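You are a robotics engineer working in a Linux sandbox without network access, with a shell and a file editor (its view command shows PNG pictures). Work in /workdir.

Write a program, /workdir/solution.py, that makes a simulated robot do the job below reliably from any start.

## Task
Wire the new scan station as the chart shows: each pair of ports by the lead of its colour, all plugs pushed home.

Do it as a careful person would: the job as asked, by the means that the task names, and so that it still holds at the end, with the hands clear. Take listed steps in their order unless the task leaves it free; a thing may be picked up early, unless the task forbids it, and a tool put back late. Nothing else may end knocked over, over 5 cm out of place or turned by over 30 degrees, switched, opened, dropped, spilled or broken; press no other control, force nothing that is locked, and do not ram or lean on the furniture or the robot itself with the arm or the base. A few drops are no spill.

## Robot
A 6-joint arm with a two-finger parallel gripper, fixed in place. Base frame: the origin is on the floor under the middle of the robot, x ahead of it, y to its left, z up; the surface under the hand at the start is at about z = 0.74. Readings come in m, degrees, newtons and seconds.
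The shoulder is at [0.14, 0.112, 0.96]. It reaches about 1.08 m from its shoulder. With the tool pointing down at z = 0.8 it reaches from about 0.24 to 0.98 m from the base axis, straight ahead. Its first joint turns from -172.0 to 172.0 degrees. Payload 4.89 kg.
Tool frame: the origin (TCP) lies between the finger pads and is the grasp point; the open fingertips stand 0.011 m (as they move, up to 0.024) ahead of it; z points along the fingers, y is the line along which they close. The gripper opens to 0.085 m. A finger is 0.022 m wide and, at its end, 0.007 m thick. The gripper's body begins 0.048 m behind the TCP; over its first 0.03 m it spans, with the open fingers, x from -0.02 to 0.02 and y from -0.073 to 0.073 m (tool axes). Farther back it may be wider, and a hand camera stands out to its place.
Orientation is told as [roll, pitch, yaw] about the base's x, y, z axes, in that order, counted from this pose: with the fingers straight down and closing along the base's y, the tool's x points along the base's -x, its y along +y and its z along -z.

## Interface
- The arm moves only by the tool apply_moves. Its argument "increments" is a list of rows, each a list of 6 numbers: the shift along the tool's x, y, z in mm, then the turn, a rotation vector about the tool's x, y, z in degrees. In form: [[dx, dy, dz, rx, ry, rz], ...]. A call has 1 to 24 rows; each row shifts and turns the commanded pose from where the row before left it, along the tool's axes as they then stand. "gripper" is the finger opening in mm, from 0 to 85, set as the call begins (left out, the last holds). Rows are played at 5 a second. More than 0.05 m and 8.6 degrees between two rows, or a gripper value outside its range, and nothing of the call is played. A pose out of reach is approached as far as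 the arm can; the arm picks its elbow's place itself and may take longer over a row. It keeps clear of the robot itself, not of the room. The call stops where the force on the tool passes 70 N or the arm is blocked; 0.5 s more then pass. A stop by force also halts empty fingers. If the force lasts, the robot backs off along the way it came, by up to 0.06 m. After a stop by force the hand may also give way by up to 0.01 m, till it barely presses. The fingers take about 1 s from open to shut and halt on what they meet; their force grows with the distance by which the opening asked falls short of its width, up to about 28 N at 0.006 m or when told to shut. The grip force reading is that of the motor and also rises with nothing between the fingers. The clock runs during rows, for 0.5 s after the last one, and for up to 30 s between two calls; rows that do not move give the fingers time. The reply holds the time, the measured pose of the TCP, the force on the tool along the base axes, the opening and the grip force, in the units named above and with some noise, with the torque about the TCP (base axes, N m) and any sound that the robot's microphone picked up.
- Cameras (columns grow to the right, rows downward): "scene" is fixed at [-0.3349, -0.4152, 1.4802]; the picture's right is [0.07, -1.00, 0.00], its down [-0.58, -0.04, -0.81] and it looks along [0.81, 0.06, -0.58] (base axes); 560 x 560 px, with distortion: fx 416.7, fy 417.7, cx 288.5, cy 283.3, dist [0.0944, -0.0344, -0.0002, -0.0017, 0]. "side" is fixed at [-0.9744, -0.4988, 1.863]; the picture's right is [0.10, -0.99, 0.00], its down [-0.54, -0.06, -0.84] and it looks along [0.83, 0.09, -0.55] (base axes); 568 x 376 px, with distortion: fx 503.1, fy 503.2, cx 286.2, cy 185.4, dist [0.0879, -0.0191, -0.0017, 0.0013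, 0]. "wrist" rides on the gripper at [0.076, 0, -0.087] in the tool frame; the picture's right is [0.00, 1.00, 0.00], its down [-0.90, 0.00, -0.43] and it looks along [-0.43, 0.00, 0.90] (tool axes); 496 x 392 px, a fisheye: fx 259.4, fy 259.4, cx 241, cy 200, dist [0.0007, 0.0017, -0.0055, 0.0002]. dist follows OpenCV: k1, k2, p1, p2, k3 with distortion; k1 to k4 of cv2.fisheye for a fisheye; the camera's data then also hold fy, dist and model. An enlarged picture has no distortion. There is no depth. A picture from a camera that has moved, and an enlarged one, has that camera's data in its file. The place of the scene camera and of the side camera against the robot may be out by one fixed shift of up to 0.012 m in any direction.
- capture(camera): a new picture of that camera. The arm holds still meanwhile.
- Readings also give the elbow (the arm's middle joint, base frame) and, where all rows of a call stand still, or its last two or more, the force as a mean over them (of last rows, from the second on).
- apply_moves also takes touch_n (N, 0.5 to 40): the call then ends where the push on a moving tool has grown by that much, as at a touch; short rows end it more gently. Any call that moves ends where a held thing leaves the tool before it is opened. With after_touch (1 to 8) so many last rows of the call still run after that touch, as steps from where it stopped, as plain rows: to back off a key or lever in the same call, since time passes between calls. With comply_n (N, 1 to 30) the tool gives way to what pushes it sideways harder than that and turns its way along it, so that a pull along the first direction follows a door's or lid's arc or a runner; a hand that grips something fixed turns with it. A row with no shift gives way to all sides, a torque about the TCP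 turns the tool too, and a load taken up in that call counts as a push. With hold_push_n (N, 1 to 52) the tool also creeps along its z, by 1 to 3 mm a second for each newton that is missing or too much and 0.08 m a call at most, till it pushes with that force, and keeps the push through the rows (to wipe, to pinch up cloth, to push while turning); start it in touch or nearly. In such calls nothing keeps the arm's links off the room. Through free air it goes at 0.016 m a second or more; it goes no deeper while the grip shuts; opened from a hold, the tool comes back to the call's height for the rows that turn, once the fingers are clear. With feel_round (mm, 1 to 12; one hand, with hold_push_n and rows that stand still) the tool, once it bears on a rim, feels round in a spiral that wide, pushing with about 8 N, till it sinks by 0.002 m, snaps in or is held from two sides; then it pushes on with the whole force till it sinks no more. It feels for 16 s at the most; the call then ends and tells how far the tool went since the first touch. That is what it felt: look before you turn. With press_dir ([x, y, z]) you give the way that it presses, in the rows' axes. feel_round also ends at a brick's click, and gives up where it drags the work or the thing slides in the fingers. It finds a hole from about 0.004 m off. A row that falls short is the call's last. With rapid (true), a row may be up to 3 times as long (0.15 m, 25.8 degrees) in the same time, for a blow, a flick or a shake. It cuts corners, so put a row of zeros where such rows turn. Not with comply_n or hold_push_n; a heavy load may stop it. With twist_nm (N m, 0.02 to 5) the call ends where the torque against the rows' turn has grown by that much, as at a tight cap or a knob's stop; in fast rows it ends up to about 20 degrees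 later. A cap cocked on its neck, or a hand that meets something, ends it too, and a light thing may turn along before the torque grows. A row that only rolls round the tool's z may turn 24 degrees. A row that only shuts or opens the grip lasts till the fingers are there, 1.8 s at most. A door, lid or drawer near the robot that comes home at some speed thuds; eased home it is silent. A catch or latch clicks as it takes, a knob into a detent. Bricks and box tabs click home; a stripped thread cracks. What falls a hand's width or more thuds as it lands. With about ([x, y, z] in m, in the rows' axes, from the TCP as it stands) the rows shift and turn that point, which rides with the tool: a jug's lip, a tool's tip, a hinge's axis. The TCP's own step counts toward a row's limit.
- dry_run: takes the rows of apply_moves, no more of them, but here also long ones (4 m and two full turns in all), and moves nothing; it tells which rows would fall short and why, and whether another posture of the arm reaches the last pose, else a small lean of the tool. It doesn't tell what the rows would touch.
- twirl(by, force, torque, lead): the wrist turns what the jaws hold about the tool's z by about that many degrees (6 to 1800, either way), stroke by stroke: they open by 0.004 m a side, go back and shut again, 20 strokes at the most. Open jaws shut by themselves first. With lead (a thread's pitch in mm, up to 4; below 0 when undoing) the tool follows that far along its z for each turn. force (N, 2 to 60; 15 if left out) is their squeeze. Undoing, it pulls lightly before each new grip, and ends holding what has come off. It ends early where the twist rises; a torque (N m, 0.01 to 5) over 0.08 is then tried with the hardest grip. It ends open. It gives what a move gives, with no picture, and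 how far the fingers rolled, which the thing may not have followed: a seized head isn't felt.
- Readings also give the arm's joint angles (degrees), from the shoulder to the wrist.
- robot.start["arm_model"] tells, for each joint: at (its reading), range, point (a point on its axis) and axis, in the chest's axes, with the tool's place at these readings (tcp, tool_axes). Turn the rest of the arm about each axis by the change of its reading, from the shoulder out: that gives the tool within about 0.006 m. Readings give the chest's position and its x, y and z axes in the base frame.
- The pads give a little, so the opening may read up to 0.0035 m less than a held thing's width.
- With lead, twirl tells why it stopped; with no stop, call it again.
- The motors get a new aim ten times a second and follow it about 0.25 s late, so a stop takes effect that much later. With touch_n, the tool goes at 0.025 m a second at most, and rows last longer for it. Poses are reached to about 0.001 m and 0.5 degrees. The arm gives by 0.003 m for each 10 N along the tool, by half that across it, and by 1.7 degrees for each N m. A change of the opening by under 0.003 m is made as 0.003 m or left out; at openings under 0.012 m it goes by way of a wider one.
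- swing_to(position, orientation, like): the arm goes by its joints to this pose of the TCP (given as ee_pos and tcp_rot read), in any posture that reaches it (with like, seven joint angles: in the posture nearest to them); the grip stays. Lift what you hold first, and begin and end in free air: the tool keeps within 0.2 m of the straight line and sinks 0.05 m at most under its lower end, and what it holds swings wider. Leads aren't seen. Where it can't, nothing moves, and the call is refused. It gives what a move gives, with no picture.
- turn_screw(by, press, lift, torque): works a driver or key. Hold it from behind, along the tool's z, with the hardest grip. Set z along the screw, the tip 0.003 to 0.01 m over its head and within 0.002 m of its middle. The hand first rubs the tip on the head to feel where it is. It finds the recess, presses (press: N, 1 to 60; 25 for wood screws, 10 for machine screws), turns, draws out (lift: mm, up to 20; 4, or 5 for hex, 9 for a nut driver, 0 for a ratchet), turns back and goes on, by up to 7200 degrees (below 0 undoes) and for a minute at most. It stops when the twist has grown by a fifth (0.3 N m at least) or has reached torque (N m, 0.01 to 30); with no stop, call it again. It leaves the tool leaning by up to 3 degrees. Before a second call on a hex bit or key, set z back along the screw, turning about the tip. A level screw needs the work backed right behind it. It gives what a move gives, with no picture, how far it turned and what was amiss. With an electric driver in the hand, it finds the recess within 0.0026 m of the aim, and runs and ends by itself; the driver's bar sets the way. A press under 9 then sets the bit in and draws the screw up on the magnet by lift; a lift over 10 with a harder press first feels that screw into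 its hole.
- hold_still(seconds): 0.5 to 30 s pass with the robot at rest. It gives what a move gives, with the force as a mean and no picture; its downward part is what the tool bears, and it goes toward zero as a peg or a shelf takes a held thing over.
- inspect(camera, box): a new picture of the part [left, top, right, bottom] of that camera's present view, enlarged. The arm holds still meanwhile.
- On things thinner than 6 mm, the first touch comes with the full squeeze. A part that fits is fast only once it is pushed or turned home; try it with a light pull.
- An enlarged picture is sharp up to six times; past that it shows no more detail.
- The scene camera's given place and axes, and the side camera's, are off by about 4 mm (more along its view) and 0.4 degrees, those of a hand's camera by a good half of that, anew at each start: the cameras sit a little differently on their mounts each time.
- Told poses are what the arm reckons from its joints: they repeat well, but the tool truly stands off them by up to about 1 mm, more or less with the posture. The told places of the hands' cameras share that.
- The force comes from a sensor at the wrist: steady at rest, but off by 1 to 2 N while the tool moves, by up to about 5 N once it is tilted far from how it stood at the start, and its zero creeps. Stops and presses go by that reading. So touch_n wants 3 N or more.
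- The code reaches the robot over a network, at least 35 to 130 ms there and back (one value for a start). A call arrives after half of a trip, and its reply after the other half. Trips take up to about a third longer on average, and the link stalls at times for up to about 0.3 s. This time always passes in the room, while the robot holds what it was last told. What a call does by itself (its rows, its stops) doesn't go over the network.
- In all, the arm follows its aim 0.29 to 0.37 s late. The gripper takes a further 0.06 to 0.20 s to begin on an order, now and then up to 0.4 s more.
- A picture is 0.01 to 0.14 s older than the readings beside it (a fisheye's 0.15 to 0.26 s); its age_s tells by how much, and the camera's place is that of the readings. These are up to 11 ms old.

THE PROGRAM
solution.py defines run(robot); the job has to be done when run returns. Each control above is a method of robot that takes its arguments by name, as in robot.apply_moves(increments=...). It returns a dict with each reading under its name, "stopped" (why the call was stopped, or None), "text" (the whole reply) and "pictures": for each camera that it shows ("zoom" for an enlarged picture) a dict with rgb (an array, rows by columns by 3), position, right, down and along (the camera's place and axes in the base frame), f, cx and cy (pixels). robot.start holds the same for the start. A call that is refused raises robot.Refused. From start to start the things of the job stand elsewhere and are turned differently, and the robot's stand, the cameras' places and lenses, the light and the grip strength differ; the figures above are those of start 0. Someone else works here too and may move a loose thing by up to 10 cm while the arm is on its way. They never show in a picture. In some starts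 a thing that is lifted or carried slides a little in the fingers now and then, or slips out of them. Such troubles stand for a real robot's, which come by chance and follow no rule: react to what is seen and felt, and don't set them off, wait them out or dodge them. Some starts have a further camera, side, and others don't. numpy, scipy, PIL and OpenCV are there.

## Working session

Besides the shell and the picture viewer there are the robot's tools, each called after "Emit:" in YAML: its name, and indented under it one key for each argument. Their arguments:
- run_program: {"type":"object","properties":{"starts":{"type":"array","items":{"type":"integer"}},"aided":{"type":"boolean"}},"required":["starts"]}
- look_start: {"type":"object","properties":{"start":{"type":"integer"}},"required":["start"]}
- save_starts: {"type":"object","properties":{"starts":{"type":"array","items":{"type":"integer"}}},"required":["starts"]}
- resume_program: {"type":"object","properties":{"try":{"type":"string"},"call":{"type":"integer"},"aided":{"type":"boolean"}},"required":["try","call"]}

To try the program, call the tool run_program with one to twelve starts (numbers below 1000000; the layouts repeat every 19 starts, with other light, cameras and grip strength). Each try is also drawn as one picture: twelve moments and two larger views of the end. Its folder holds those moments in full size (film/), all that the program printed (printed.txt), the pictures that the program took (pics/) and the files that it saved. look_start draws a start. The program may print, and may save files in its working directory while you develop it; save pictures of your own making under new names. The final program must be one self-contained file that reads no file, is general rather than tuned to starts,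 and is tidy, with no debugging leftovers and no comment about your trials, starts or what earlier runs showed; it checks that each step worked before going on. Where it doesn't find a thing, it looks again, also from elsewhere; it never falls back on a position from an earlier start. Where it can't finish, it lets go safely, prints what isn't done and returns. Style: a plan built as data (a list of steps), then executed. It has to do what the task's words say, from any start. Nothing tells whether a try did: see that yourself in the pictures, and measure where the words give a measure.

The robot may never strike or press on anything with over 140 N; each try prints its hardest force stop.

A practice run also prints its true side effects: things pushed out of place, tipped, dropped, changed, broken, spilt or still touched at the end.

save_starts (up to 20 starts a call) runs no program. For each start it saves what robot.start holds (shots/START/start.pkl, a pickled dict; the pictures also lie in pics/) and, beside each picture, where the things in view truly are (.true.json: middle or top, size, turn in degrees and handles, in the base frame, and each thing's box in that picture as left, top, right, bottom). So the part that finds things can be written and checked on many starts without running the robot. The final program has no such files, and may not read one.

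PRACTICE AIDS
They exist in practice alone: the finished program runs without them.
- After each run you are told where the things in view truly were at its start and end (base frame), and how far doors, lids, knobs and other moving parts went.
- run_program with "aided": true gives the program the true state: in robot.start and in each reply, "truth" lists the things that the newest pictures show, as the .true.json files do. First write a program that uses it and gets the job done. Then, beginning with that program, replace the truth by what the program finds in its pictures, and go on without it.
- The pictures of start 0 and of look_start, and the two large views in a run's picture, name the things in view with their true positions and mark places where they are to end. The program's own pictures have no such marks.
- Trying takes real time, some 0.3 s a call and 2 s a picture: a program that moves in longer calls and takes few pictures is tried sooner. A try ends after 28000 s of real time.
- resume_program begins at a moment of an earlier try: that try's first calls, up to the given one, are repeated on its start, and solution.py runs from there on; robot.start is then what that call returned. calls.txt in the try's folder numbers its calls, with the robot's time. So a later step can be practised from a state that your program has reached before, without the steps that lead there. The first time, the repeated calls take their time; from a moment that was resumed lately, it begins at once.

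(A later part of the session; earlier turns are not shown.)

```bash
cd /workdir && cat src/c_ports.py src/d_plugs.py
```

```text
# ------------------------------------------------------------------ measuring the ports

def port_place(port):
    return np.array([port.x, 0.0, PORT_HEIGHT])


def port_template(port, cell, softness):
    """A port as seen from the front: a dark opening in a light rim."""
    half = [int((size / 2 + 1.8 * MM) / cell) for size in port.kind.hole]
    x, y = np.meshgrid(*[(np.arange(8 * n + 4) - 4 * n - 1.5) * cell / 4 for n in half])
    width, height = port.kind.hole
    if port.kind is DC:
        out = np.hypot(x, y) - width / 2
    else:
        out = np.maximum(abs(x) - width / 2, abs(y) - height / 2)
    image = np.where(out < 0, 0, np.where(out < 0.7 * MM, 1, 0.1 if port.dark else 1)).astype(np.float32)
    image = cv2.resize(image, (2 * half[0] + 1, 2 * half[1] + 1), interpolation=cv2.INTER_AREA)
    return blur(image, softness / cell)


def port_scores(view, station, port, reach, cell, softness):
    """How much each spot of the front within reach of the port's place looks like that port."""
    template = port_template(port, cell, softness)
    n = int(reach / cell)
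    rows, cols = n + template.shape[0] // 2, n + template.shape[1] // 2
    corner = station(port_place(port) + [-cols * cell, 0, rows * cell])
    image, _ = view.plane(corner, station.R[:, 0] * cell, -station.R[:, 2] * cell, (2 * rows + 1, 2 * cols + 1))
    return cv2.matchTemplate(blur(grey(image), 0.5 * softness / cell), template, cv2.TM_CCOEFF_NORMED)


def find_port(view, station, port, reach):
    """The port's place on the front in the base frame, or None if it does not show."""
    cell = 0.15 * MM
    if not view.holds(view.pixels(station(port_place(port))), 12):
        return None
    scores = port_scores(view, station, port, reach, cell, 0.3 * MM)
    score, spot = peak(scores)
    x, y = (spot - len(scores) // 2) * cell
    return station(port_place(port) + [x, 0, -y]) if score > 0.62 else None


def match_row(view, station):
    """Moves a rough pose of the station to where the whole row of ports fits the picture."""
    cell, reach = 0.4 * MM, 45 * MM
    dx, dy, yaw = np.meshgrid(np.arange(-24, 24.1, 0.8) * MM, np.arange(-20, 20.1, 0.8) * MM,
                              np.radians(np.arange(-3, 3.1, 0.3)), indexing="ij")
    eye = station.inverse()(view.pose.p)
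    ports = [port for port in PORTS if view.holds(view.pixels(station(port_place(port))), 35)]
    total = 0
    for port in ports:
        scores = port_scores(view, station, port, reach, cell, 0.6 * MM)
        scale = -eye[1] / (dy + yaw * port.x - eye[1])
        x = eye[0] + (port.x + dx - eye[0]) * scale - port.x
        z = (PORT_HEIGHT - eye[2]) * (scale - 1)
        spots = np.stack([x, -z], -1).reshape(len(dx), -1, 2) / cell + len(scores) // 2
        total = total + sample(scores, spots).ravel()
    if len(ports) < 4 or total.max() < 0.55 * len(ports):
        return None
    best = np.argmax(total)
    return station.nudged([dx.flat[best] / MM, dy.flat[best] / MM, 0, 0, 0, np.degrees(yaw.flat[best])])


def adjust(station, views, sightings):
    """Fits the station's pose and the hand camera's error on its mount to sighted ports.

    Each view also gets a small shift of its own, as the arm stands a little off its readings.
    Returns the station, the camera's correction and those shifts (base frame).
    """
    def unpack(x):
        shifts = x[10:].reshape(-1, 3) * MM
        return station.nudged([*x[:3], 0, 0, x[3]]), Pose(np.zeros(3), np.eye(3)).nudged(x[4:10]), shifts

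    def misfit(x):
        pose, fix, shifts = unpack(x)
        errors = [(view.pixels(pose([port_place(port) for port in seen]), (view.pose * fix).shifted(shift))
                   - list(seen.values())).ravel() / 0.3
                  for view, seen, shift in zip(views, sightings, shifts) if seen]
        return np.concatenate([*errors, x[:4] / [30, 30, 0.7, 5], x[4:7] / 2.0, x[7:10] / 0.25, x[10:] / 0.4])

    return unpack(least_squares(misfit, np.zeros(10 + 3 * len(views)), loss="soft_l1").x)


# -------------------------------------------------------------------- seeing the plugs
# A plug's frame has its origin in the middle of the body, x toward the tip and z up.

# Tints as log(red / green) and log(blue / green), counted from the table's tint.
TINTS = {"blue": (-0.45, 0.67), "green": (-0.62, -0.31), "red": (0.86, 0.10), "yellow": (0.08, -0.95)}
NEUTRAL = np.array([-0.075, 0.17])
COLOURS = ("black", "blue", "red", "green", "yellow", "white")
ROUNDING = 2 * MM


def ramp(values, low, high):
    return np.clip((values - low) / (high - low), 0, 1).astype(np.float32)


def tint_and_shade(rgb, table):
    """Tint and log brightness of pixels, with the table's colour taken as plain."""
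    logs = np.log(rgb * (table.mean(-1, keepdims=True) / table) + 6)
    return logs[..., [0, 2]] - logs[..., 1:2], logs.mean(-1)


def tinted(tint, colour):
    """How surely each tint is that of a coloured lead."""
    strength = np.linalg.norm(TINTS[colour])
    along = tint @ np.array(TINTS[colour]) / strength
    least = 0.36 if colour == "blue" else 0.18
    return ramp(along, least, least + 0.16) * ramp(along / (np.linalg.norm(tint, axis=-1) + 1e-6), 0.8, 0.9)


def colour_maps(view):
    """For a view from above: how surely each pixel shows each lead, and the table's colour."""
    table = cv2.medianBlur(view.rgb.astype(np.uint8), 71).astype(np.float32) + 1
    tint, shade = tint_and_shade(blur(view.rgb, 0.8), table)
    shade = shade - np.log(table.mean(-1) + 6)
    maps = {colour: tinted(tint, colour) for colour in TINTS}
    neutral = ramp(np.linalg.norm(tint - NEUTRAL, axis=-1), 0.24, 0.15)
    maps["black"] = neutral * ramp(tint[..., 1] - 0.12 * shade, 0.08, 0.16) * ramp(shade, -0.08, -0.28)
    maps["white"] = neutral * ramp(tint[..., 1], 0.0, 0.06) * ramp(shade, 0.08, 0.22)
    return np.dstack([maps[colour] for colour in COLOURS]), table


def plug_template(kind, heading, cell):
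    """Weights that sum to one over a plug and its cord lying free, and to less elsewhere."""
    n = int(46 * MM / cell)
    y, x = np.mgrid[-n:n + 1, -n:n + 1] * cell
    along, across = np.moveaxis(np.dstack([x, y]) @ turn("z", heading)[:2, :2], -1, 0)
    across, side = abs(across), kind.width / 2
    body = (abs(along) < BODY / 2) & (across < side)
    cord = (along < -BODY / 2) & (along > -42 * MM) & (across < CABLE / 2)
    beside = (abs(along) < BODY / 2 + 5 * MM) & (across > side + MM) & (across < side + 5 * MM)
    ends = (abs(abs(along) - BODY / 2 - 3.5 * MM) < 2.5 * MM) & (across > 4.5 * MM) & (across < side + MM)
    ahead = (along > BODY / 2 + kind.tip + 2 * MM) & (along < 42 * MM) & (across < 3 * MM)
    zones = ((body, 0.8), (cord, 0.2), (beside, -0.3), (ends, -0.12), (ahead, -0.1))
    return sum(zone * (weight / zone.sum()) for zone, weight in zones).astype(np.float32)


def spot_plugs(chance, kind, cell, count):
    """The likeliest plugs in a map of one colour, as (score, column, row, heading)."""
    headings = np.arange(0, 360, 7.5)
    scores = np.array([cv2.filter2D(chance, -1, plug_template(kind, heading, cell),
                                    borderType=cv2.BORDER_CONSTANT) for heading in headings])
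    best, found = scores.max(0), []
    for _ in range(count):
        row, col = np.unravel_index(np.argmax(best), best.shape)
        if best[row, col] < 0.45:
            break
        found.append((best[row, col], col, row, headings[np.argmax(scores[:, row, col])]))
        mask = (plug_template(kind, found[-1][3], cell) > 0).astype(np.uint8)
        rows, cols = np.nonzero(cv2.dilate(mask, np.ones((int(10 * MM / cell),) * 2, np.uint8)))
        best[np.clip(rows + row - len(mask) // 2, 0, best.shape[0] - 1),
             np.clip(cols + col - len(mask) // 2, 0, best.shape[1] - 1)] = 0
    return found


def outline(kind, eye):
    """Points where sight lines from the eye graze a plug, and the way outward at each."""
    half = np.array([BODY, kind.width, kind.height]) / 2 - ROUNDING
    points, outward = [], []
    for axis, first, second in itertools.product(range(3), (-1, 1), (-1, 1)):
        others = [k for k in range(3) if k != axis]
        corner = np.zeros(3)
        corner[others] = half[others] * [first, second]
        if np.sum((eye - corner)[others] * [first, second] > 0) != 1:
            continue
        way = np.eye(3)[axis]
        out = unit(np.cross(way, eye - corner))
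        out *= np.sign(out @ np.sign(corner))
        for t in np.linspace(-1, 1, int(2 * half[axis] / MM) + 1) * half[axis]:
            point = corner + t * way + ROUNDING * out
            sight = unit(point - eye)
            nearest = point - sight * (point[1:] @ sight[1:]) / (sight[1:] @ sight[1:])
            if not (nearest[0] < 0 and np.linalg.norm(nearest[1:]) < 4.6 * MM and point[0] < -half[0]):
                points.append(point)
                outward.append(out)
    side = unit(np.cross([1, 0, 0], eye))
    for back, sign in itertools.product([*np.arange(1, 9.5, 1.0), *np.arange(11.5, 18, 1.5)], (-1, 1)):
        radius = (3.8 - 0.1 * back) * MM if back < BOOT / MM else CABLE / 2
        point = np.array([-BODY / 2 - back * MM, 0, 0]) + sign * radius * side
        line = point + unit(point - eye) * np.arange(-30, 31)[:, None] * MM
        if not np.all(abs(line) < half + ROUNDING + 0.5 * MM, axis=1).any():
            points.append(point)
            outward.append(sign * side)
    return np.array(points), np.array(outward)


class PlugPicture:
    """A close view, prepared for finding the edges of a plug of one colour."""

    def __init__(self, view, colour, kind, table, guess):
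        self.view, self.kind = view, kind
        self.logs = np.log(blur(view.rgb, 0.8) + 25)
        self.pixel = np.linalg.norm(guess.p - view.pose.p) / view.picture["f"]
        if colour in TINTS:
            self.chance = tinted(tint_and_shade(blur(view.rgb, 1.2), table)[0], colour)
            return
        tint = tint_and_shade(blur(view.rgb, 2.0), table)[0]
        shade = tint_and_shade(blur(view.rgb, 1.0), table)[1]
        neutral = ramp(np.linalg.norm(tint - NEUTRAL, axis=-1), 0.26, 0.18) * ramp(tint[..., 1], 0.04, 0.11)
        top = guess([(x * MM, y * MM, kind.height / 2) for x in range(-10, 11, 2) for y in range(-4, 5, 2)])
        own = sample(shade, view.pixels(top)[None])
        if colour == "black":
            self.chance = neutral * ramp(shade - np.median(own), 0.9, 0.6)
        else:
            self.chance = neutral * ramp(shade - np.percentile(own, 70), -0.85, -0.55)

    def edges(self, pose, reach):
        """Outline points, their normals in the picture, the edges' places along them, weights."""
        points, outward = outline(self.kind, pose.inverse()(self.view.pose.p))
        uv = self.view.pixels(pose(points))
        normal = unit(self.view.pixels(pose(points + outward * 0.1 * MM)) - uv)
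        width = max(2, int(0.6 * MM / self.pixel))
        steps = np.arange(-int(reach / self.pixel) - width - 3, int(reach / self.pixel) + width + 4)
        lines = uv[:, None] + normal[:, None] * steps[:, None]
        spread = [normal[:, None, ::-1] * [k, -k] * 0.2 * MM / self.pixel for k in range(-2, 3)]
        chance = np.mean([sample(self.chance, lines + aside) for aside in spread], 0)
        logs = np.mean([sample(self.logs, lines + aside) for aside in spread], 0)
        drop = ndimage.correlate1d(chance, np.r_[np.ones(width), 0, -np.ones(width)] / width, 1, mode="nearest")
        sharp = np.linalg.norm(np.gradient(logs, axis=1), axis=2)
        score = np.maximum(drop, 0) * (sharp + 0.01) * np.exp(-0.5 * (steps * self.pixel / reach) ** 2)
        best = np.argmax(score[:, width:-width], 1) + width
        each = np.arange(len(points))
        before, here, after = (sharp[each, best + k] for k in (-1, 0, 1))
        fine = np.clip(0.5 * (before - after) / np.minimum(before - 2 * here + after, -1e-6), -1, 1)
        weight = ramp(drop[each, best], 0.2, 0.55) * self.view.holds(uv, 4)
        return points, normal, np.sum(uv * normal, 1) + steps[best] + fine, weight


def fit_plug(pictures, prior, spread, start=None, reaches=(3.0, 1.5, 0.8, 0.5)):
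    """Fits a plug's pose to its outline; spread (mm, degrees) is how far the prior may be out.

    Returns the pose and, for each picture, the share of the outline that lies on an edge.
    """
    step = np.zeros(6) if start is None else np.array(start, float)

    def gaps(x, found):
        pose = prior.nudged(x)
        return [(np.sum(picture.view.pixels(pose(points)) * normal, 1) - place) * picture.pixel
                for picture, (points, normal, place, _) in zip(pictures, found)]

    for reach in reaches:
        found = [picture.edges(prior.nudged(step), reach * MM) for picture in pictures]
        weights = np.concatenate([edges[3] for edges in found])
        scale = max(0.2 * reach, 0.12) * MM

        def misfit(x):
            gap = np.concatenate(gaps(x, found)) / scale
            return np.r_[0.5 * weights * np.sign(gap) * np.sqrt(np.log1p(gap * gap)), x / spread]

        step = least_squares(misfit, step, x_scale=np.minimum(spread, 3.0), max_nfev=25).x
    support = [np.mean((abs(gap) < 0.2 * MM + picture.pixel) * edges[3])
               for picture, gap, edges in zip(pictures, gaps(step, found), found)]
    return prior.nudged(step), support
```

```bash
cd /workdir && cat src/f_hand.py src/m_main.py src/z_debug.py rp.py geo.py viz.py t4.py t5.py mont.py
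```

```text
# ----------------------------------------------------------------------------- the hand

DOWN = np.diag([-1.0, 1.0, -1.0])
STILL = [0.0] * 6
FAST, CARRY, CAREFUL = 45 * MM, 22 * MM, 8 * MM


def hand_axes(heading, tilt):
    """Fingers down, the camera behind them, leaning so that they point ahead by tilt (degrees)."""
    return turn("z", heading) @ turn("y", -tilt) @ DOWN


class Hand:
    """The arm, its gripper and its camera, driven by poses in the base frame."""

    def __init__(self, robot):
        self.robot = robot
        self.take(robot.start)
        self.lens = View(robot.start["pictures"]["wrist"])
        self.mount = self.pose.inverse() * self.lens.pose
        self.fix = Pose(np.zeros(3), np.eye(3))
        self.snapped = False

    def take(self, reply):
        axes = Rotation.from_euler("xyz", reply["tcp_rot"], degrees=True).as_matrix() @ DOWN
        self.pose = Pose(np.array(reply["ee_pos"], float), axes)
        self.force = np.array(reply["ft_force"], float)
        self.opening = reply["gripper_width"]
        self.stopped = reply["stopped"]
        if any(line.startswith("heard") and ("snap" in line or "click" in line)
               for line in reply["text"].splitlines()):
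            self.snapped = True

    @property
    def camera(self):
        return self.pose * self.mount * self.fix

    def rows(self, path, step):
        """Rows that lead along straight lines through the poses of the path."""
        rows, at = [], self.pose
        for goal in path:
            spin = Rotation.from_matrix(at.R.T @ goal.R).as_rotvec()
            shift = goal.p - at.p
            count = int(max(np.linalg.norm(shift) / step, np.degrees(np.linalg.norm(spin)) / 7)) + 1
            for k in range(count):
                axes = at.R @ Rotation.from_rotvec(spin * k / count).as_matrix()
                rows.append([float(v) / count for v in (*(axes.T @ shift / MM), *np.degrees(spin))])
            at = goal
        return rows

    def play(self, rows, **options):
        """Plays the rows and tells whether they ran to their end."""
        for first in range(0, len(rows), 24):
            self.take(self.robot.apply_moves(increments=rows[first:first + 24], **options))
            if self.stopped:
                return False
        return True

    def go(self, *path, step=FAST, within=4 * MM, opening=None):
        """Moves through free air and checks that the hand got there."""
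        options = {} if opening is None else {"gripper": float(opening / MM)}
        for _ in range(3):
            if not self.play(self.rows(path, step) + [STILL] * 2, **options):
                raise Trouble(f"a move was stopped: {self.stopped}")
            miss = np.linalg.norm(self.pose.p - path[-1].p)
            if miss <= within:
                return
            path, step = path[-1:], min(step, CARRY)
        if miss > within + 3 * MM:
            raise Trouble("a pose is out of reach")

    def shift(self, shift, step, **options):
        """Shifts the commanded pose, also under load; tells whether it ran to its end."""
        return self.play(self.rows([self.pose.shifted(shift)], step) + [STILL] * 2, **options)

    def grip(self, opening):
        self.play([STILL] * 4, gripper=float(opening / MM))

    def picture(self):
        view = View(self.robot.capture(camera="wrist")["pictures"]["wrist"])
        return view.at(view.pose * self.fix)

    def zoom(self, point, radius):
        """An enlarged picture of what lies within the radius of a point."""
        rows, cols = self.lens.rgb.shape[:2]
        angle = np.arctan2(radius, np.linalg.norm(point - self.camera.p))
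        half = np.clip(self.lens.picture["f"] * angle, 41, rows / 2 - 1)
        u, v = np.clip(self.lens.pixels(point, self.camera), half, [cols - half, rows - half])
        box = [int(value) for value in (u - half, v - half, u + half, v + half)]
        view = View(self.robot.inspect(camera="wrist", box=box)["pictures"]["zoom"])
        return view.at(view.pose * self.fix)

    def facing(self, point, axes, distance, below=0.0):
        """The pose from which the camera sees the point that many degrees below its middle."""
        mount = self.mount * self.fix
        sight = axes @ mount.R @ turn("x", -below)[:, 2]
        return Pose(point - sight * distance - axes @ mount.p, axes)


def run(robot):
    hand = Hand(robot)
    station, score = rough_station([View(p) for p in robot.start["pictures"].values()])
    heading = yaw_of(station.R) + 90
    hand.go(hand.facing(station([0, -0.02, 0]), hand_axes(heading, 0), 0.55), opening=0.085)
    st2, score = rough_station([hand.picture()], station)
    dbg("rough", station.p/MM, yaw_of(station.R), st2.p/MM, yaw_of(st2.R), score)
    station = st2
    heading = yaw_of(station.R) + 90
    hand.go(hand.facing(station([0, 0, PORT_HEIGHT]), hand_axes(heading, 25), 0.3))
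    view = hand.zoom(station([0, 0, PORT_HEIGHT]), 0.15)
    station = match_row(view, station)
    dbg("row", station.p/MM, yaw_of(station.R))
    heading = yaw_of(station.R) + 90
    views, sightings = [], []
    for x, swing, tilt in [(-0.11, 0, 20), (-0.25, 30, 15), (-0.285, 0, 20), (-0.15, -30, 40), (0.084, 0, 20), (0.15, 30, 40), (0.27, 0, 20), (0.22, -30, 15)]:
        aim = station([x, 0, PORT_HEIGHT])
        hand.go(hand.facing(aim, hand_axes(heading + swing, tilt), 0.26))
        view = hand.zoom(aim, 0.125)
        found = {port: find_port(view, station, port, 7 * MM) for port in PORTS}
        views.append(view); sightings.append({port: view.pixels(p) for port, p in found.items() if p is not None})
        dbg(x, [(port.name, np.round((station.inverse()(p) - port_place(port))[::2] / MM, 1).tolist()) for port, p in found.items() if p is not None])
    station, hand.fix, shifts = adjust(station, views, sightings)
    dbg("station", station.p / MM, yaw_of(station.R), "fix", hand.fix.p / MM, np.degrees(Rotation.from_matrix(hand.fix.R).as_rotvec()), (shifts @ station.R / MM).round(1).tolist())
    dbg("mount", hand.mount.p / MM)
    heading = yaw_of(station.R) + 90
    # chart
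    hand.go(hand.facing(station([0.3, 0.27, 0.18]), hand_axes(heading, 40), 0.5))
    hand.zoom(station([0.3, 0.27, 0.18]), 0.33)
    # survey
    for x in (0.33, 0.02, -0.3):
        aim = station([x, -0.15, 0])
        hand.go(hand.facing(aim, hand_axes(heading, 0), 0.45, -22))
        hand.picture()
        hand.zoom(aim, 0.2)


# DEV-ONLY recorder
import pickle as _pickle, time as _time
class _Rec:
    def __init__(s, robot):
        s.robot = robot; s.start = robot.start; s.Refused = robot.Refused; s.log = [("start", {}, s.strip(robot.start))]; s.last = robot.start; s.npic = 0
    def strip(s, r):
        r = dict(r)
        if r.get("pictures"): r["pictures"] = {c: {k: v for k, v in p.items() if k != "rgb"} for c, p in r["pictures"].items()}
        return r
    def __getattr__(s, name):
        def call(**kw):
            r = getattr(s.robot, name)(**kw); s.log.append((name, kw, s.strip(r))); s.last = r
            if r.get("pictures"): s.npic += 1
            return r
        return call
_run = run
def run(robot):
    global REC
    REC = _Rec(robot)
    try:
        _run(REC)
    finally:
        if not getattr(robot, "offline", False):
            with open("log.pkl", "wb") as f: _pickle.dump(REC.log, f)
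def dbg(*a):
    print(f"[c{len(REC.log) - 1} p{REC.npic}]", *[np.round(x, 2) if isinstance(x, (np.ndarray, float, np.floating)) else x for x in a])
import pickle,glob,json,numpy as np
from PIL import Image
def load(run):
    d=glob.glob(f'runs/{run}')[0] if not run.startswith('runs/') else run
    log=pickle.load(open(d+'/log.pkl','rb'))
    fs=sorted(glob.glob(d+'/pics/*.png')); first=[f for f in fs if '/000_' in f]; rest=[f for f in fs if '/000_' not in f]
    k=0; pics=[None]
    for i,(name,kw,r) in enumerate(log):
        for c,p in (r.get('pictures') or {}).items():
            if i==0:
                ff=[f for f in first if c in f.split('/')[-1]]; p['file']=ff[0] if ff else None
            else:
                p['file']=rest[k]; k+=1; p['call']=i; pics.append(p)
    return log,pics
def pic(p):
    q=dict(p); q['rgb']=np.array(Image.open(p['file']).convert('RGB')); return q
import numpy as np, cv2, pickle, json
from PIL import Image
def axes(p): return np.array([p['right'],p['down'],p['along']],float)
def project(p,X):
    X=np.asarray(X,float); c=(X-np.asarray(p['position']))@axes(p).T
    x,y,z=c[...,0],c[...,1],c[...,2]
    m=p.get('model'); fy=p.get('fy',p['f'])
    if m=='fisheye':
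        r=np.hypot(x,y)+1e-12; t=np.arctan2(r,z); k=p['dist']; t2=t*t
        td=t*(1+t2*(k[0]+t2*(k[1]+t2*(k[2]+t2*k[3]))))
        a,b=td*x/r,td*y/r
    else:
        z=np.where(z>1e-6,z,1e-6); a,b=x/z,y/z
        if m=='radial':
            k1,k2,p1,p2,k3=p['dist']; r2=a*a+b*b; s=1+r2*(k1+r2*(k2+r2*k3)); s=np.where(r2>2,1e3,s)
            a,b=a*s+2*p1*a*b+p2*(r2+2*a*a), b*s+p1*(r2+2*b*b)+2*p2*a*b
    return np.stack([p['f']*a+p['cx'],fy*b+p['cy']],-1)
def warp(p,o,u,v,nu,nv):
    i,j=np.meshgrid(np.arange(nu),np.arange(nv))
    X=np.asarray(o)+i[...,None]*np.asarray(u)+j[...,None]*np.asarray(v)
    q=project(p,X).astype(np.float32)
    return cv2.remap(p['rgb'],q[...,0],q[...,1],cv2.INTER_CUBIC)
def load(path):
    p=json.load(open(path[:-4]+'.json')); p['rgb']=np.array(Image.open(path).convert('RGB')); return p
def rays(p,uv):
    uv=np.asarray(uv,float); m=p.get('model'); fy=p.get('fy',p['f'])
    a=(uv[...,0]-p['cx'])/p['f']; b=(uv[...,1]-p['cy'])/fy
    if m=='fisheye':
        td=np.hypot(a,b)+1e-12; t=td.copy(); k=p['dist']
        for _ in range(8):
            t2=t*t; t=td/(1+t2*(k[0]+t2*(k[1]+t2*(k[2]+t2*k[3]))))
        c=np.stack([np.sin(t)*a/td,np.sin(t)*b/td,np.cos(t)],-1)
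    else:
        if m=='radial':
            k1,k2,p1,p2,k3=p['dist']; a0,b0=a,b
            for _ in range(10):
                r2=a*a+b*b; s=1+r2*(k1+r2*(k2+r2*k3))
                a,b=(a0-2*p1*a*b-p2*(r2+2*a*a))/s,(b0-p1*(r2+2*b*b)-2*p2*a*b)/s
        c=np.stack([a,b,np.ones_like(a)],-1); c/=np.linalg.norm(c,axis=-1,keepdims=True)
    return c@axes(p)
def tri(obs):
    A=np.zeros((3,3));b=np.zeros(3)
    for p,uv in obs:
        d=rays(p,uv); M=np.eye(3)-np.outer(d,d); A+=M; b+=M@np.asarray(p['position'])
    X=np.linalg.solve(A,b)
    return X,[np.round(project(p,X)-uv,1) for p,uv in obs]
from lib import *
def overlay(P,pose,gain=1.5,crop=None):
    v=P.view; im=np.clip(255*(v.rgb*gain/255)**0.8,0,255).astype(np.uint8).copy()
    pts,n,pl,w=P.edges(pose,0.5*MM); uv=v.pixels(pose(pts)); gap=(np.sum(uv*n,1)-pl)*P.pixel
    for q,ww,g in zip(uv,w,gap): cv2.circle(im,(int(q[0]*16),int(q[1]*16)),20,(0,255,255) if ww>0.5 and abs(g)<.3*MM else (255,0,255),-1,cv2.LINE_AA,4)
    k=P.kind; tip=[(BODY/2+k.tip,a*k.tip_size[0]/2,b*k.tip_size[1]/2) for a,b in((1,1),(1,-1),(-1,-1),(-1,1))]
    cv2.polylines(im,[(v.pixels(pose(tip))*16).astype(np.int32)],True,(255,128,0),1,cv2.LINE_AA,4)
    if crop:
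        c=v.pixels(pose.p).astype(int); r=int(crop/P.pixel); im=cv2.resize(cv2.getRectSubPix(im,(2*r,2*r),(float(c[0]),float(c[1]))),(330,330),interpolation=cv2.INTER_CUBIC)
    return im
def angles(R):
    a=Rotation.from_matrix(R).as_euler('ZYX',degrees=True); return np.round(a,1)
from lib import *
import geo,glob,json,re
ST={8:([590.59,-490.63],-134.95,[0.98,-2.09,-2.68,-0.02,-0.2,-0.21]),14:([696.71,-526.59],-135.02,[0.02,-0.11,1.49,-.23,.11,.1]),15:([491.2,590.02],-45.03,[-1.12,.8,-1.22,.11,.21,.11]),17:([624.75,-385.34],-135.03,[2.17,-1.04,3,-.03,.02,-.07])}
def get(s):
    st=Pose(np.array([*ST[s][0],740])*MM,turn('z',ST[s][1]))
    V=[View(geo.load(f)) for f in sorted(glob.glob(f'runs/005_start{s}/pics/*zoom.png'))[-3:]]
    return st,[v.at(v.pose.nudged(ST[s][2])) for v in V]
def truth(s):
    d={}
    for f in glob.glob(f'shots/{s}/pics/*.true.json'):
        for t in json.load(open(f))['things']:
            if 'plug' in t['name']: d[(t['name'].split()[0],tuple(t['centre']))]=t
    return d
if __name__=='__main__':
  W={8:[(1,683,222),(1,750,258)],14:[(1,602,806-446),(1,667,788-446)],15:[(1,599,1198-892),(1,670,1183-892)],17:[(1,610,1577-1338),(1,684,1550-1338)]}
  for s in ST:
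    st,V=get(s); out={}
    for v in V:
        bg=cv2.medianBlur(v.rgb.astype(np.uint8),71).astype(np.float32); sig=np.log((blur(v.rgb,1)+8)/(bg+8))
        for (n,c),t in truth(s).items():
            uv=v.pixels(np.array(c)+[0,0,.006])
            if v.holds(uv,10): out.setdefault(n,[]).append(sig[int(uv[1]),int(uv[0])])
        if v is V[0]:
            for _,x,y in W[s]: out.setdefault('white',[]).append(sig[int(y/.9),int((x-446)/.9)])
        T=np.log(v.rgb[60:400].reshape(-1,3)+8); c=np.c_[T[:,0]-T[:,1],T[:,2]-T[:,1]]; print('   table',np.median(v.rgb[60:400].reshape(-1,3),0),np.percentile(c,[10,50,90],axis=0).round(2).tolist())
    for n,l in sorted(out.items()):
        l=np.array(l); print(s,n,[[round(float(x),2) for x in (q[0]-q[1],q[2]-q[1],q.mean())] for q in l])
from t4 import *
from viz import *
from mont import mont
import time
KIND=dict(black=DC,red=DC,blue=USB,green=USB,white=USB,yellow=LAN)
PAL=np.array([[90,90,90],[0,80,255],[255,0,0],[0,200,0],[255,230,0],[255,255,255]],float)
ims=[]
for s in ST:
    st,V=get(s); shape=(370,1180); cell=MM; corner=np.array([-.56,-.37,.009])
    maps=np.zeros((*shape,6),np.float32); best=np.full(shape,9.0)
    X=corner[0]+np.arange(shape[1])*cell
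    t=time.time()
    for v in V:
        m,table=colour_maps(v); parts=[v.plane(st(corner),st.R[:,0]*cell,st.R[:,1]*cell,shape,np.ascontiguousarray(m[...,k:k+3])) for k in (0,3)]
        d=np.where(parts[0][1],abs(X-st.inverse()(v.pose.p)[0]),9); take=d<best; maps[take]=np.dstack([p[0] for p in parts])[take]; best=np.minimum(best,d)
    im=np.clip(maps@PAL,0,255).astype(np.uint8); T=truth(s)
    for k,c in enumerate(COLOURS):
        out=[]
        for sc,col,row,hd in spot_plugs(np.ascontiguousarray(maps[...,k]),KIND[c],cell,4):
            p=st(corner+[col*cell,row*cell,0]); cv2.arrowedLine(im,(col,row),(int(col+25*np.cos(np.radians(hd))),int(row+25*np.sin(np.radians(hd)))),(255,0,255),1)
            e=[(np.linalg.norm(p[:2]-q[1][:2]),tt['yaw']) for q,tt in T.items() if q[0]==c]
            out.append((round(float(sc),2),)+((round(min(e)[0]*1000,1),round(hd+yaw_of(st.R)-min(e)[1]-90)) if e else ()))
        print(s,c,str(out).replace('np.float64',''))
    print(time.time()-t)
    ims.append(im[::-1])
mont(ims,'tmp/a.png',1,1)
import sys
from PIL import Image, ImageDraw
def mont(files,out,cols=3,scale=1):
    ims=[Image.open(f).convert('RGB') if isinstance(f,str) else Image.fromarray(f).convert('RGB') for f in files]
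    if scale!=1: ims=[i.resize((int(i.width*scale),int(i.height*scale)),Image.LANCZOS) for i in ims]
    W=max(i.width for i in ims);H=max(i.height for i in ims)
    o=Image.new('RGB',(W*min(cols,len(ims)),H*((len(ims)+cols-1)//cols)))
    d=ImageDraw.Draw(o)
    for k,i in enumerate(ims):
        o.paste(i,((k%cols)*W,(k//cols)*H))
        if isinstance(files[k],str): d.text(((k%cols)*W+3,(k//cols)*H+3),files[k].split('/')[-1],fill=(255,0,255))
    o.save(out)
if __name__=='__main__':
    mont(sys.argv[4:],sys.argv[1],int(sys.argv[2]),float(sys.argv[3]))
```

```bash
cd /workdir && ls runs/003_start0 runs/003_start0/pics runs/004_start0/pics | head -100; cat runs/004_start0/printed.txt | head -70; cat runs/005_start8/printed.txt | tail -20
```

```text
runs/003_start0:
calls.txt
film
film.png
pics
printed.txt
solution.py

runs/003_start0/pics:
000_scene.json
000_scene.png
000_side.json
000_side.png
000_wrist.json
000_wrist.png
002_zoom.json
002_zoom.png
006_zoom.json
006_zoom.png
010_zoom.json
010_zoom.png
013_zoom.json
013_zoom.png
017_zoom.json
017_zoom.png
021_zoom.json
021_zoom.png
026_wrist.json
026_wrist.png
027_zoom.json
027_zoom.png
028_zoom.json
028_zoom.png
030_zoom.json
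030_zoom.png
031_wrist.json
031_wrist.png
035_zoom.json
035_zoom.png
038_zoom.json
038_zoom.png
040_zoom.json
040_zoom.png
042_zoom.json
042_zoom.png
045_zoom.json
045_zoom.png
047_zoom.json
047_zoom.png
049_zoom.json
049_zoom.png
052_zoom.json
052_zoom.png
054_zoom.json
054_zoom.png
056_zoom.json
056_zoom.png
059_zoom.json
059_zoom.png
061_zoom.json
061_zoom.png
063_zoom.json
063_zoom.png
066_zoom.json
066_zoom.png
068_zoom.json
068_zoom.png

runs/004_start0/pics:
000_scene.json
000_scene.png
000_side.json
000_side.png
000_wrist.json
000_wrist.png
004_zoom.json
004_zoom.png
008_zoom.json
008_zoom.png
014_zoom.json
014_zoom.png
015_wrist.json
015_wrist.png
047_zoom.json
047_zoom.png
050_wrist.json
050_wrist.png
053_wrist.json
053_wrist.png
058_zoom.json
058_zoom.png
061_zoom.json
061_zoom.png
067_zoom.json
067_zoom.png
068_wrist.json
068_wrist.png
097_zoom.json
097_zoom.png
100_wrist.json
go [ 0.5862 -0.3271  0.8868] err [-0.3  0.2 -0.2] [0.25 0.31 0.  ] None [0.7, -1.2, 0.7] []
go [ 0.5862 -0.3271  0.7868] err [ 0.3 -0.1  0.1] [ 0.05  0.22 -0.02] None [0.7, -1.0, 0.7] []
go [ 0.5862 -0.3271  0.7668] err [ 0.1  0.1 -0.1] [ 0.05  0.22 -0.02] None [0.4, -0.6, 1.0] []
grip 0.0132 28.1 [0.3, -0.7, 1.1]
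go [ 0.5862 -0.3271  0.8268] err [ 0.1 -0.2  0.3] [ 0.05  0.22 -0.02] None [0.5, -1.1, 0.1] []
go [ 0.6486 -0.2914  0.7993] err [ 0.2  0.3 -0. ] [ 0.07  0.07 -0.03] None [0.2, -1.3, 0.6] []
go [ 0.6599 -0.3027  0.7993] err [ 0.2 -0.5  0.1] [ 0.21  0.07 -0.01] None [-0.1, -0.8, 0.3] []
0 tip [-0.  -2.6  0. ] F [-0.1  0.1 -0.1] None []
1 tip [ 0.4 -1.9  0.1] F [-0.7  0.6 -0.1] None []
2 tip [-0.4 -1.2  0. ] F [-0.1  0.4  0.2] None []
3 tip [-0.5 -0.2  0.4] F [-0.6 -0.8  1.7] None []
4 tip [-0.5 -0.1  0.4] F [-2.3 -2.1  2.8] None []
5 tip [-0.4  1.1  0.6] F [-2.1 -3.7  2.9] None []
6 tip [-0.3  2.   0.7] F [-1.8 -4.5  2.9] None []
7 tip [-0.4  2.6  0.8] F [-1.8 -5.2  2.8] None []
8 tip [-0.3  2.7  0.7] F [-1.8 -7.4  3.6] None []
9 tip [-0.7  3.9  0.8] F [-1.8 -7.8  3.4] None []
10 tip [-0.7  4.4  0.8] F [-1.2 -9.9  3.9] None []
11 tip [-0.6  4.8  0.5] F [ -1.3 -10.7   4.1] None []
12 tip [-0.6  5.4  0.5] F [ -0.7 -13.2   4.7] None []
13 tip [-0.6  5.7  0.8] F [ -0.6 -14.6   4.8] None []
14 tip [-0.5  9.5  0.6] F [-1.7 -6.4  3. ] None ['heard: snap']
15 tip [-0.5  9.6  0.6] F [ -1.4 -11.7   4.2] None []
16 tip [-0.5  9.6  0.6] F [ -1.5 -11.8   4.3] None []
17 tip [-0.5  9.6  0.6] F [ -0.9 -16.3   5.4] None []
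18 tip [-0.5  9.5  0.5] F [ -0.  -20.6   6.2] None []
19 tip [-0.5  9.5  0.5] F [ -0.3 -20.6   6.1] None []
20 tip [-0.5  9.6  0.4] F [  0.5 -25.    6.9] None []
21 tip [-0.6  9.7  0.4] F [ -1.1 -27.4   7.4] None []
22 tip [-0.7  9.9  0. ] F [ -0.8 -30.1   8.2] None []
23 tip [-0.6 10.   0. ] F [ -0.8 -30.8   8.4] None []
time: 45.6
ee_pos: [0.6706, -0.3125, 0.8001]
tcp_rot: [0.1, -8.6, -44.8]
ft_force: [-21.5, 21.6, 8.9]
mean force: [-21.58, 21.52, 8.98]
wrist_torque: [0.32, 0.3, -0.05]
gripper_width: 0.0127
grasp_force: 27.6
joint angles: [-38.0, 37.5, 0.0, 96.7, 142.6, 90.9, 6.7]
elbow: [0.268, -0.1542, 1.2971]
joints allow a turn about the tool's z of: [160.0, -180.0]
chest position: [-0.0006, 0.0002, 0.9599]
chest axes: [[1.0, 0.0, 0.0007], [0.0, 1.0, -0.0006], [-0.0007, 0.0006, 1.0]]
go [ 0.6564 -0.2984  0.8601] err [ 5.9 -6.  -1.5] [-0.99 -1.13 -0.08] None [0.7, -0.8, 0.5] []
go [ 0.6423 -0.2843  0.9601] err [ 4.1 -4.5 -1.9] [-0.99 -1.13 -0.08] None [0.4, -1.0, 0.4] []
go [ 0.4503 -0.4508  0.8868] err [ 4.6 -5.7 -2. ] [-0.88 -1.07 -0.27] None [0.6, -0.7, 0.5] []
go [ 0.4503 -0.4508  0.7868] err [ 6.5 -7.2 -1.9] [-1.04 -0.92 -0.21] None [1.0, -0.9, 0.7] []
go [ 0.4503 -0.4508  0.7668] err [ 7.2 -7.8 -1.8] [-1.04 -0.92 -0.21] None [0.6, -1.1, 2.2] []
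grip 0.016 27.8 [0.1, -1.0, 2.9]
go [ 0.4503 -0.4508  0.8268] err [ 6.  -6.2 -2.5] [-1.04 -0.92 -0.21] None [0.6, -0.7, 0.0] []
go [ 0.528  -0.4083  0.7988] err [ 6.8 -6.8 -1.7] [-0.99 -0.85  0.05] None [0.1, -1.2, 0.6] []
go [ 0.5393 -0.4196  0.7988] err [ 6.7 -7.6 -0.7] [-1.06 -0.92 -0.05] None [0.2, -1.1, 0.2] []
0 tip [ 0.6  7.6 -0.1] F [-0.2 -0.4  0.1] None []
1 tip [ 0.6  7.6 -0.1] F [-0.1 -0.4  0. ] None []
2 tip [ 0.4  9.3 -0.1] F [-0.4 -0.4  0.2] None []
3 tip [-0.1 10.2 -0.5] F [-0.9 -1.8 -0.2] None []
4 tip [-0.  10.2 -0.5] F [-2.2 -3.2  0.3] None []
5 tip [-0.4 11.8  0.3] F [-3.2 -4.   2.2] None []
6 tip [-0.5 12.1  0.3] F [-3.8 -5.9  2.9] None []
7 tip [-0.7 13.4  0.5] F [-3.7 -6.2  3. ] None []
8 tip [-0.7 14.2  0.5] F [-3.7 -6.9  3.1] None []
9 tip [-0.8 16.1  0.5] F [-3.5 -5.5  2.8] None []
10 tip [-0.7 16.3  0.5] F [-3.6 -6.6  3.1] None []
11 tip [-0.7 16.8  0.5] F [-2.1 -7.9  3.5] None []
12 tip [-0.6 17.3  0.3] F [-3.1 -9.8  4.5] None []
13 tip [-0.6 17.4  0.3] F [ -3.3 -10.5   4.6] None []
14 tip [-0.6 17.5  0.3] F [ -2.9 -14.9   5.6] None []
15 tip [-0.6 17.6  0.3] F [ -2.7 -19.7   6.2] None []
16 tip [-0.6 17.5  0.3] F [ -2.7 -19.9   6.1] None []
[c2 p1] rough [ 596. -504.  740.] -136.5 [ 600. -484.  740.] -136.5 0.5
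[c4 p2] row [ 592.98 -492.87  740.  ] -135.3
[c6 p3] -0.11 [('POWER A', [-0.4, -1.3]), ('POWER B', [-0.0, -1.3]), ('TERMINAL DC', [0.2, -1.2]), ('TERMINAL 1', [0.2, -1.2]), ('TERMINAL 2', [0.0, -1.2])]
[c8 p4] -0.25 [('PRINTER DC', [-4.8, -3.5]), ('PRINTER USB', [-3.6, -3.3]), ('POWER A', [-2.2, -3.0]), ('POWER B', [-1.7, -3.0])]
[c10 p5] -0.28 [('PRINTER DC', [-0.7, -2.7]), ('PRINTER USB', [-0.1, -2.6]), ('POWER A', [0.6, -2.4]), ('POWER B', [0.7, -2.4])]
[c12 p6] -0.15 [('POWER A', [2.4, -0.4]), ('POWER B', [2.6, -0.4]), ('TERMINAL DC', [2.6, -0.5]), ('TERMINAL 1', [2.4, -0.5]), ('TERMINAL 2', [2.2, -0.5]), ('TERMINAL 3', [1.7, -0.6])]
[c14 p7] 0.08 [('TERMINAL 1', [0.2, -0.3]), ('TERMINAL 2', [0.4, -0.3]), ('TERMINAL 3', [0.5, -0.2]), ('TERMINAL LAN', [0.4, -0.2]), ('NETWORK LAN', [-0.0, -0.0])]
[c16 p8] 0.15 [('TERMINAL 1', [-2.9, 0.9]), ('TERMINAL 2', [-2.3, 0.9]), ('TERMINAL 3', [-1.8, 0.9]), ('TERMINAL LAN', [-1.4, 0.9]), ('NETWORK LAN', [-1.1, 0.9]), ('SCANNER USB', [-1.3, 0.9])]
[c18 p9] 0.27 [('NETWORK LAN', [0.7, 0.8]), ('SCANNER USB', [0.3, 1.0]), ('SCALE USB', [-0.9, 1.1])]
[c20 p10] 0.22 [('NETWORK LAN', [1.7, 0.1]), ('SCANNER USB', [0.9, 0.4])]
[c20 p10] station [ 590.59 -490.63  739.8 ] -134.95 fix [ 0.98 -2.09 -2.68] [-0.02 -0.2  -0.21] [[0.0, -0.1, 0.1], [0.3, -0.1, -0.1], [0.1, 0.1, 0.2], [-0.0, 0.0, 0.2], [-0.2, 0.1, 0.0], [-0.1, 0.1, -0.2], [0.0, 0.1, -0.1], [-0.1, -0.0, -0.0]]
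[c20 p10] mount [ 76.3   0.  -86. ]
```

View /workdir/start0/pics/000_scene.png

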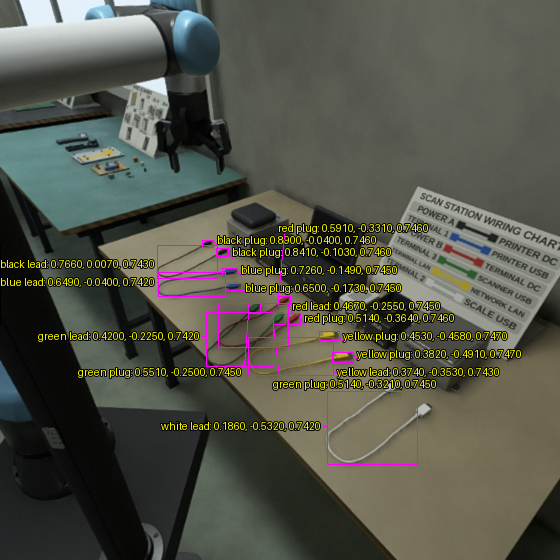

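```bash
cd /workdir && ls runs/004_start0/pics/*.png runs/002_start0/pics/*.png | tr '\n' ' '; python3 mont.py tmp/a.png 4 0.8 runs/004_start0/pics/*zoom.png | tail; python3 mont.py tmp/b.png 3 0.9 runs/003_start0/pics/0{02,06,10,13,17,21}_zoom.png; cat runs/004_start0/solution.py | tail -70
```

```text
runs/002_start0/pics/000_scene.png runs/002_start0/pics/000_side.png runs/002_start0/pics/000_wrist.png runs/002_start0/pics/002_wrist.png runs/002_start0/pics/003_zoom.png runs/002_start0/pics/006_wrist.png runs/002_start0/pics/007_zoom.png runs/002_start0/pics/009_wrist.png runs/002_start0/pics/010_zoom.png runs/002_start0/pics/012_wrist.png runs/002_start0/pics/013_zoom.png runs/002_start0/pics/016_wrist.png runs/002_start0/pics/017_zoom.png runs/002_start0/pics/019_wrist.png runs/002_start0/pics/020_zoom.png runs/002_start0/pics/022_wrist.png runs/002_start0/pics/023_zoom.png runs/002_start0/pics/025_wrist.png runs/002_start0/pics/026_zoom.png runs/002_start0/pics/027_scene.png runs/002_start0/pics/028_zoom.png runs/002_start0/pics/030_wrist.png runs/002_start0/pics/031_zoom.png runs/002_start0/pics/033_wrist.png runs/002_start0/pics/034_zoom.png runs/002_start0/pics/037_wrist.png runs/002_start0/pics/038_zoom.png runs/004_start0/pics/000_scene.png runs/004_start0/pics/000_side.png runs/004_start0/pics/000_wrist.png runs/004_start0/pics/004_zoom.png runs/004_start0/pics/008_zoom.png runs/004_start0/pics/014_zoom.png runs/004_start0/pics/015_wrist.png runs/004_start0/pics/047_zoom.png runs/004_start0/pics/050_wrist.png runs/004_start0/pics/053_wrist.png runs/004_start0/pics/058_zoom.png runs/004_start0/pics/061_zoom.png runs/004_start0/pics/067_zoom.png runs/004_start0/pics/068_wrist.png runs/004_start0/pics/097_zoom.png runs/004_start0/pics/100_wrist.png runs/004_start0/pics/103_wrist.png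 runs/004_start0/pics/107_zoom.png runs/004_start0/pics/111_zoom.png runs/004_start0/pics/117_zoom.png runs/004_start0/pics/118_wrist.png runs/004_start0/pics/139_zoom.png runs/004_start0/pics/142_wrist.png runs/004_start0/pics/145_wrist.png import numpy as np, cv2
from scipy.spatial.transform import Rotation as Rot
R0=np.diag([-1.,1.,-1.])
def pose_of(r):
    return np.array(r['ee_pos'],float), Rot.from_euler('xyz',r['tcp_rot'],degrees=True).as_matrix()@R0
def orient(yaw,tilt):
    return Rot.from_euler('xyz',[0,-tilt,yaw],degrees=True).as_matrix()@R0
class Arm:
    def __init__(s,robot):
        s.robot=robot; s.r=robot.start; s.p,s.R=pose_of(s.r)
    def go(s,p,R=None,step=0.045,turn=8.0,**kw):
        R=s.R if R is None else R
        p=np.asarray(p,float)
        rv=Rot.from_matrix(s.R.T@R).as_rotvec()
        n=max(1,int(np.ceil(max(np.linalg.norm(p-s.p)/step,np.degrees(np.linalg.norm(rv))/turn))))
        d=(p-s.p)/n; dR=Rot.from_rotvec(rv/n).as_matrix()
        rows=[];Rc=s.R
        for i in range(n):
            rows.append([*(Rc.T@d*1000),*np.degrees(rv/n)]); Rc=Rc@dR
        for i in range(0,n,24):
            s.r=s.robot.apply_moves(increments=[[float(v) for v in r] for r in rows[i:i+24]],**kw)
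        s.p,s.R=p,R
        mp,mR=pose_of(s.r)
        print('go',np.round(p,4),'err',np.round((mp-p)*1000,1),np.round(np.degrees(Rot.from_matrix(mR@R.T).as_rotvec()),2),s.r['stopped'],s.r['ft_force'],list(s.r['pictures']) if 'pictures' in s.r else None)
        return s.r
CAM=np.array([0.076,0,-0.087]); LOOK=np.array([-0.43,0,0.9])/np.hypot(.43,.9)
def view_from(a,target,yaw,tilt,dist,**kw):
    R=orient(yaw,tilt); p=np.asarray(target)-R@LOOK*dist-R@CAM
    return a.go(p,R,**kw)
S=[-350,-300,-207,-163,-84,-42,0,42,84,168,263,360]
def fw(y): return np.array([np.cos(np.radians(y)),np.sin(np.radians(y)),0])
def run(robot):
    a=Arm(robot)
    o=np.array([0.6249,-0.3863,0.779]); yaw=-44.87; f=fw(yaw); rt=np.array([f[1],-f[0],0]); up=np.array([0,0,1.])
    T=10
    for p,y,port,tip,w in [((0.591,-0.331,0.7465),-39,4,0.010,13),((0.453,-0.458,0.747),-69,8,0.013,16),((0.650,-0.173,0.7455),-72,5,0.009,18)]:
        body=np.array(p)-fw(y)*(tip-0.010)/2
        R=orient(y,T); g=body-fw(y)*0.002; g[2]=0.7432
        tcp=g-R[:,2]*0.024
        a.go(tcp+up*0.12,R,gripper=w+14)
        a.go(tcp+up*0.02,R)
        robot.hold_still(seconds=0.5)
        robot.inspect(camera='wrist',box=[181,160,301,280])
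        a.go(tcp,R,step=0.004,touch_n=6)
        r=robot.apply_moves(increments=[[0]*6]*3,gripper=0); print('grip',r['gripper_width'],r['grasp_force'],r['ft_force'])
        robot.inspect(camera='wrist',box=[191,180,291,280])
        off=R.T@(body+fw(y)*(0.014+tip)-tcp)
        a.go(tcp+up*0.06,R)
        R=orient(yaw,T); P=o+rt*S[port]/1000
        a.go(P-f*0.02-R@off,R,step=0.025)
        a.go(P-f*0.004-R@off,R,step=0.008)
        robot.hold_still(seconds=0.5)
        robot.inspect(camera='wrist',box=[191,180,291,280])
        r=robot.capture(camera='wrist')
        r=robot.hold_still(seconds=0.5); F0=np.array(r['ft_force'])
        for k in range(24):
            d=-0.003+k*0.001
            r=robot.apply_moves(increments=[[*(R.T@f*1.0),0,0,0],[0]*6,[0]*6]); mp,mR=pose_of(r); e=(mp+mR@off-P)*1000; F=np.array(r['ft_force'])-F0
            print(k,'tip',np.round([e@rt,e@f,e[2]],1),'F',np.round([F@rt,F@f,F[2]],1),r['stopped'],[l for l in r['text'].split('\n') if 'sound' in l or 'hear' in l or 'click' in l])
            if -F@f>32: break
        print(r['text'])
        robot.inspect(camera='wrist',box=[191,180,291,280])
        a.p,a.R=pose_of(r)
        r=robot.apply_moves(increments=[[0]*6]*3,gripper=w+10)
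        a.go(a.p+up*0.06-f*0.02)
        robot.capture(camera='wrist')
        a.go(a.p+up*0.1-f*0.02)
        robot.capture(camera='wrist')
```

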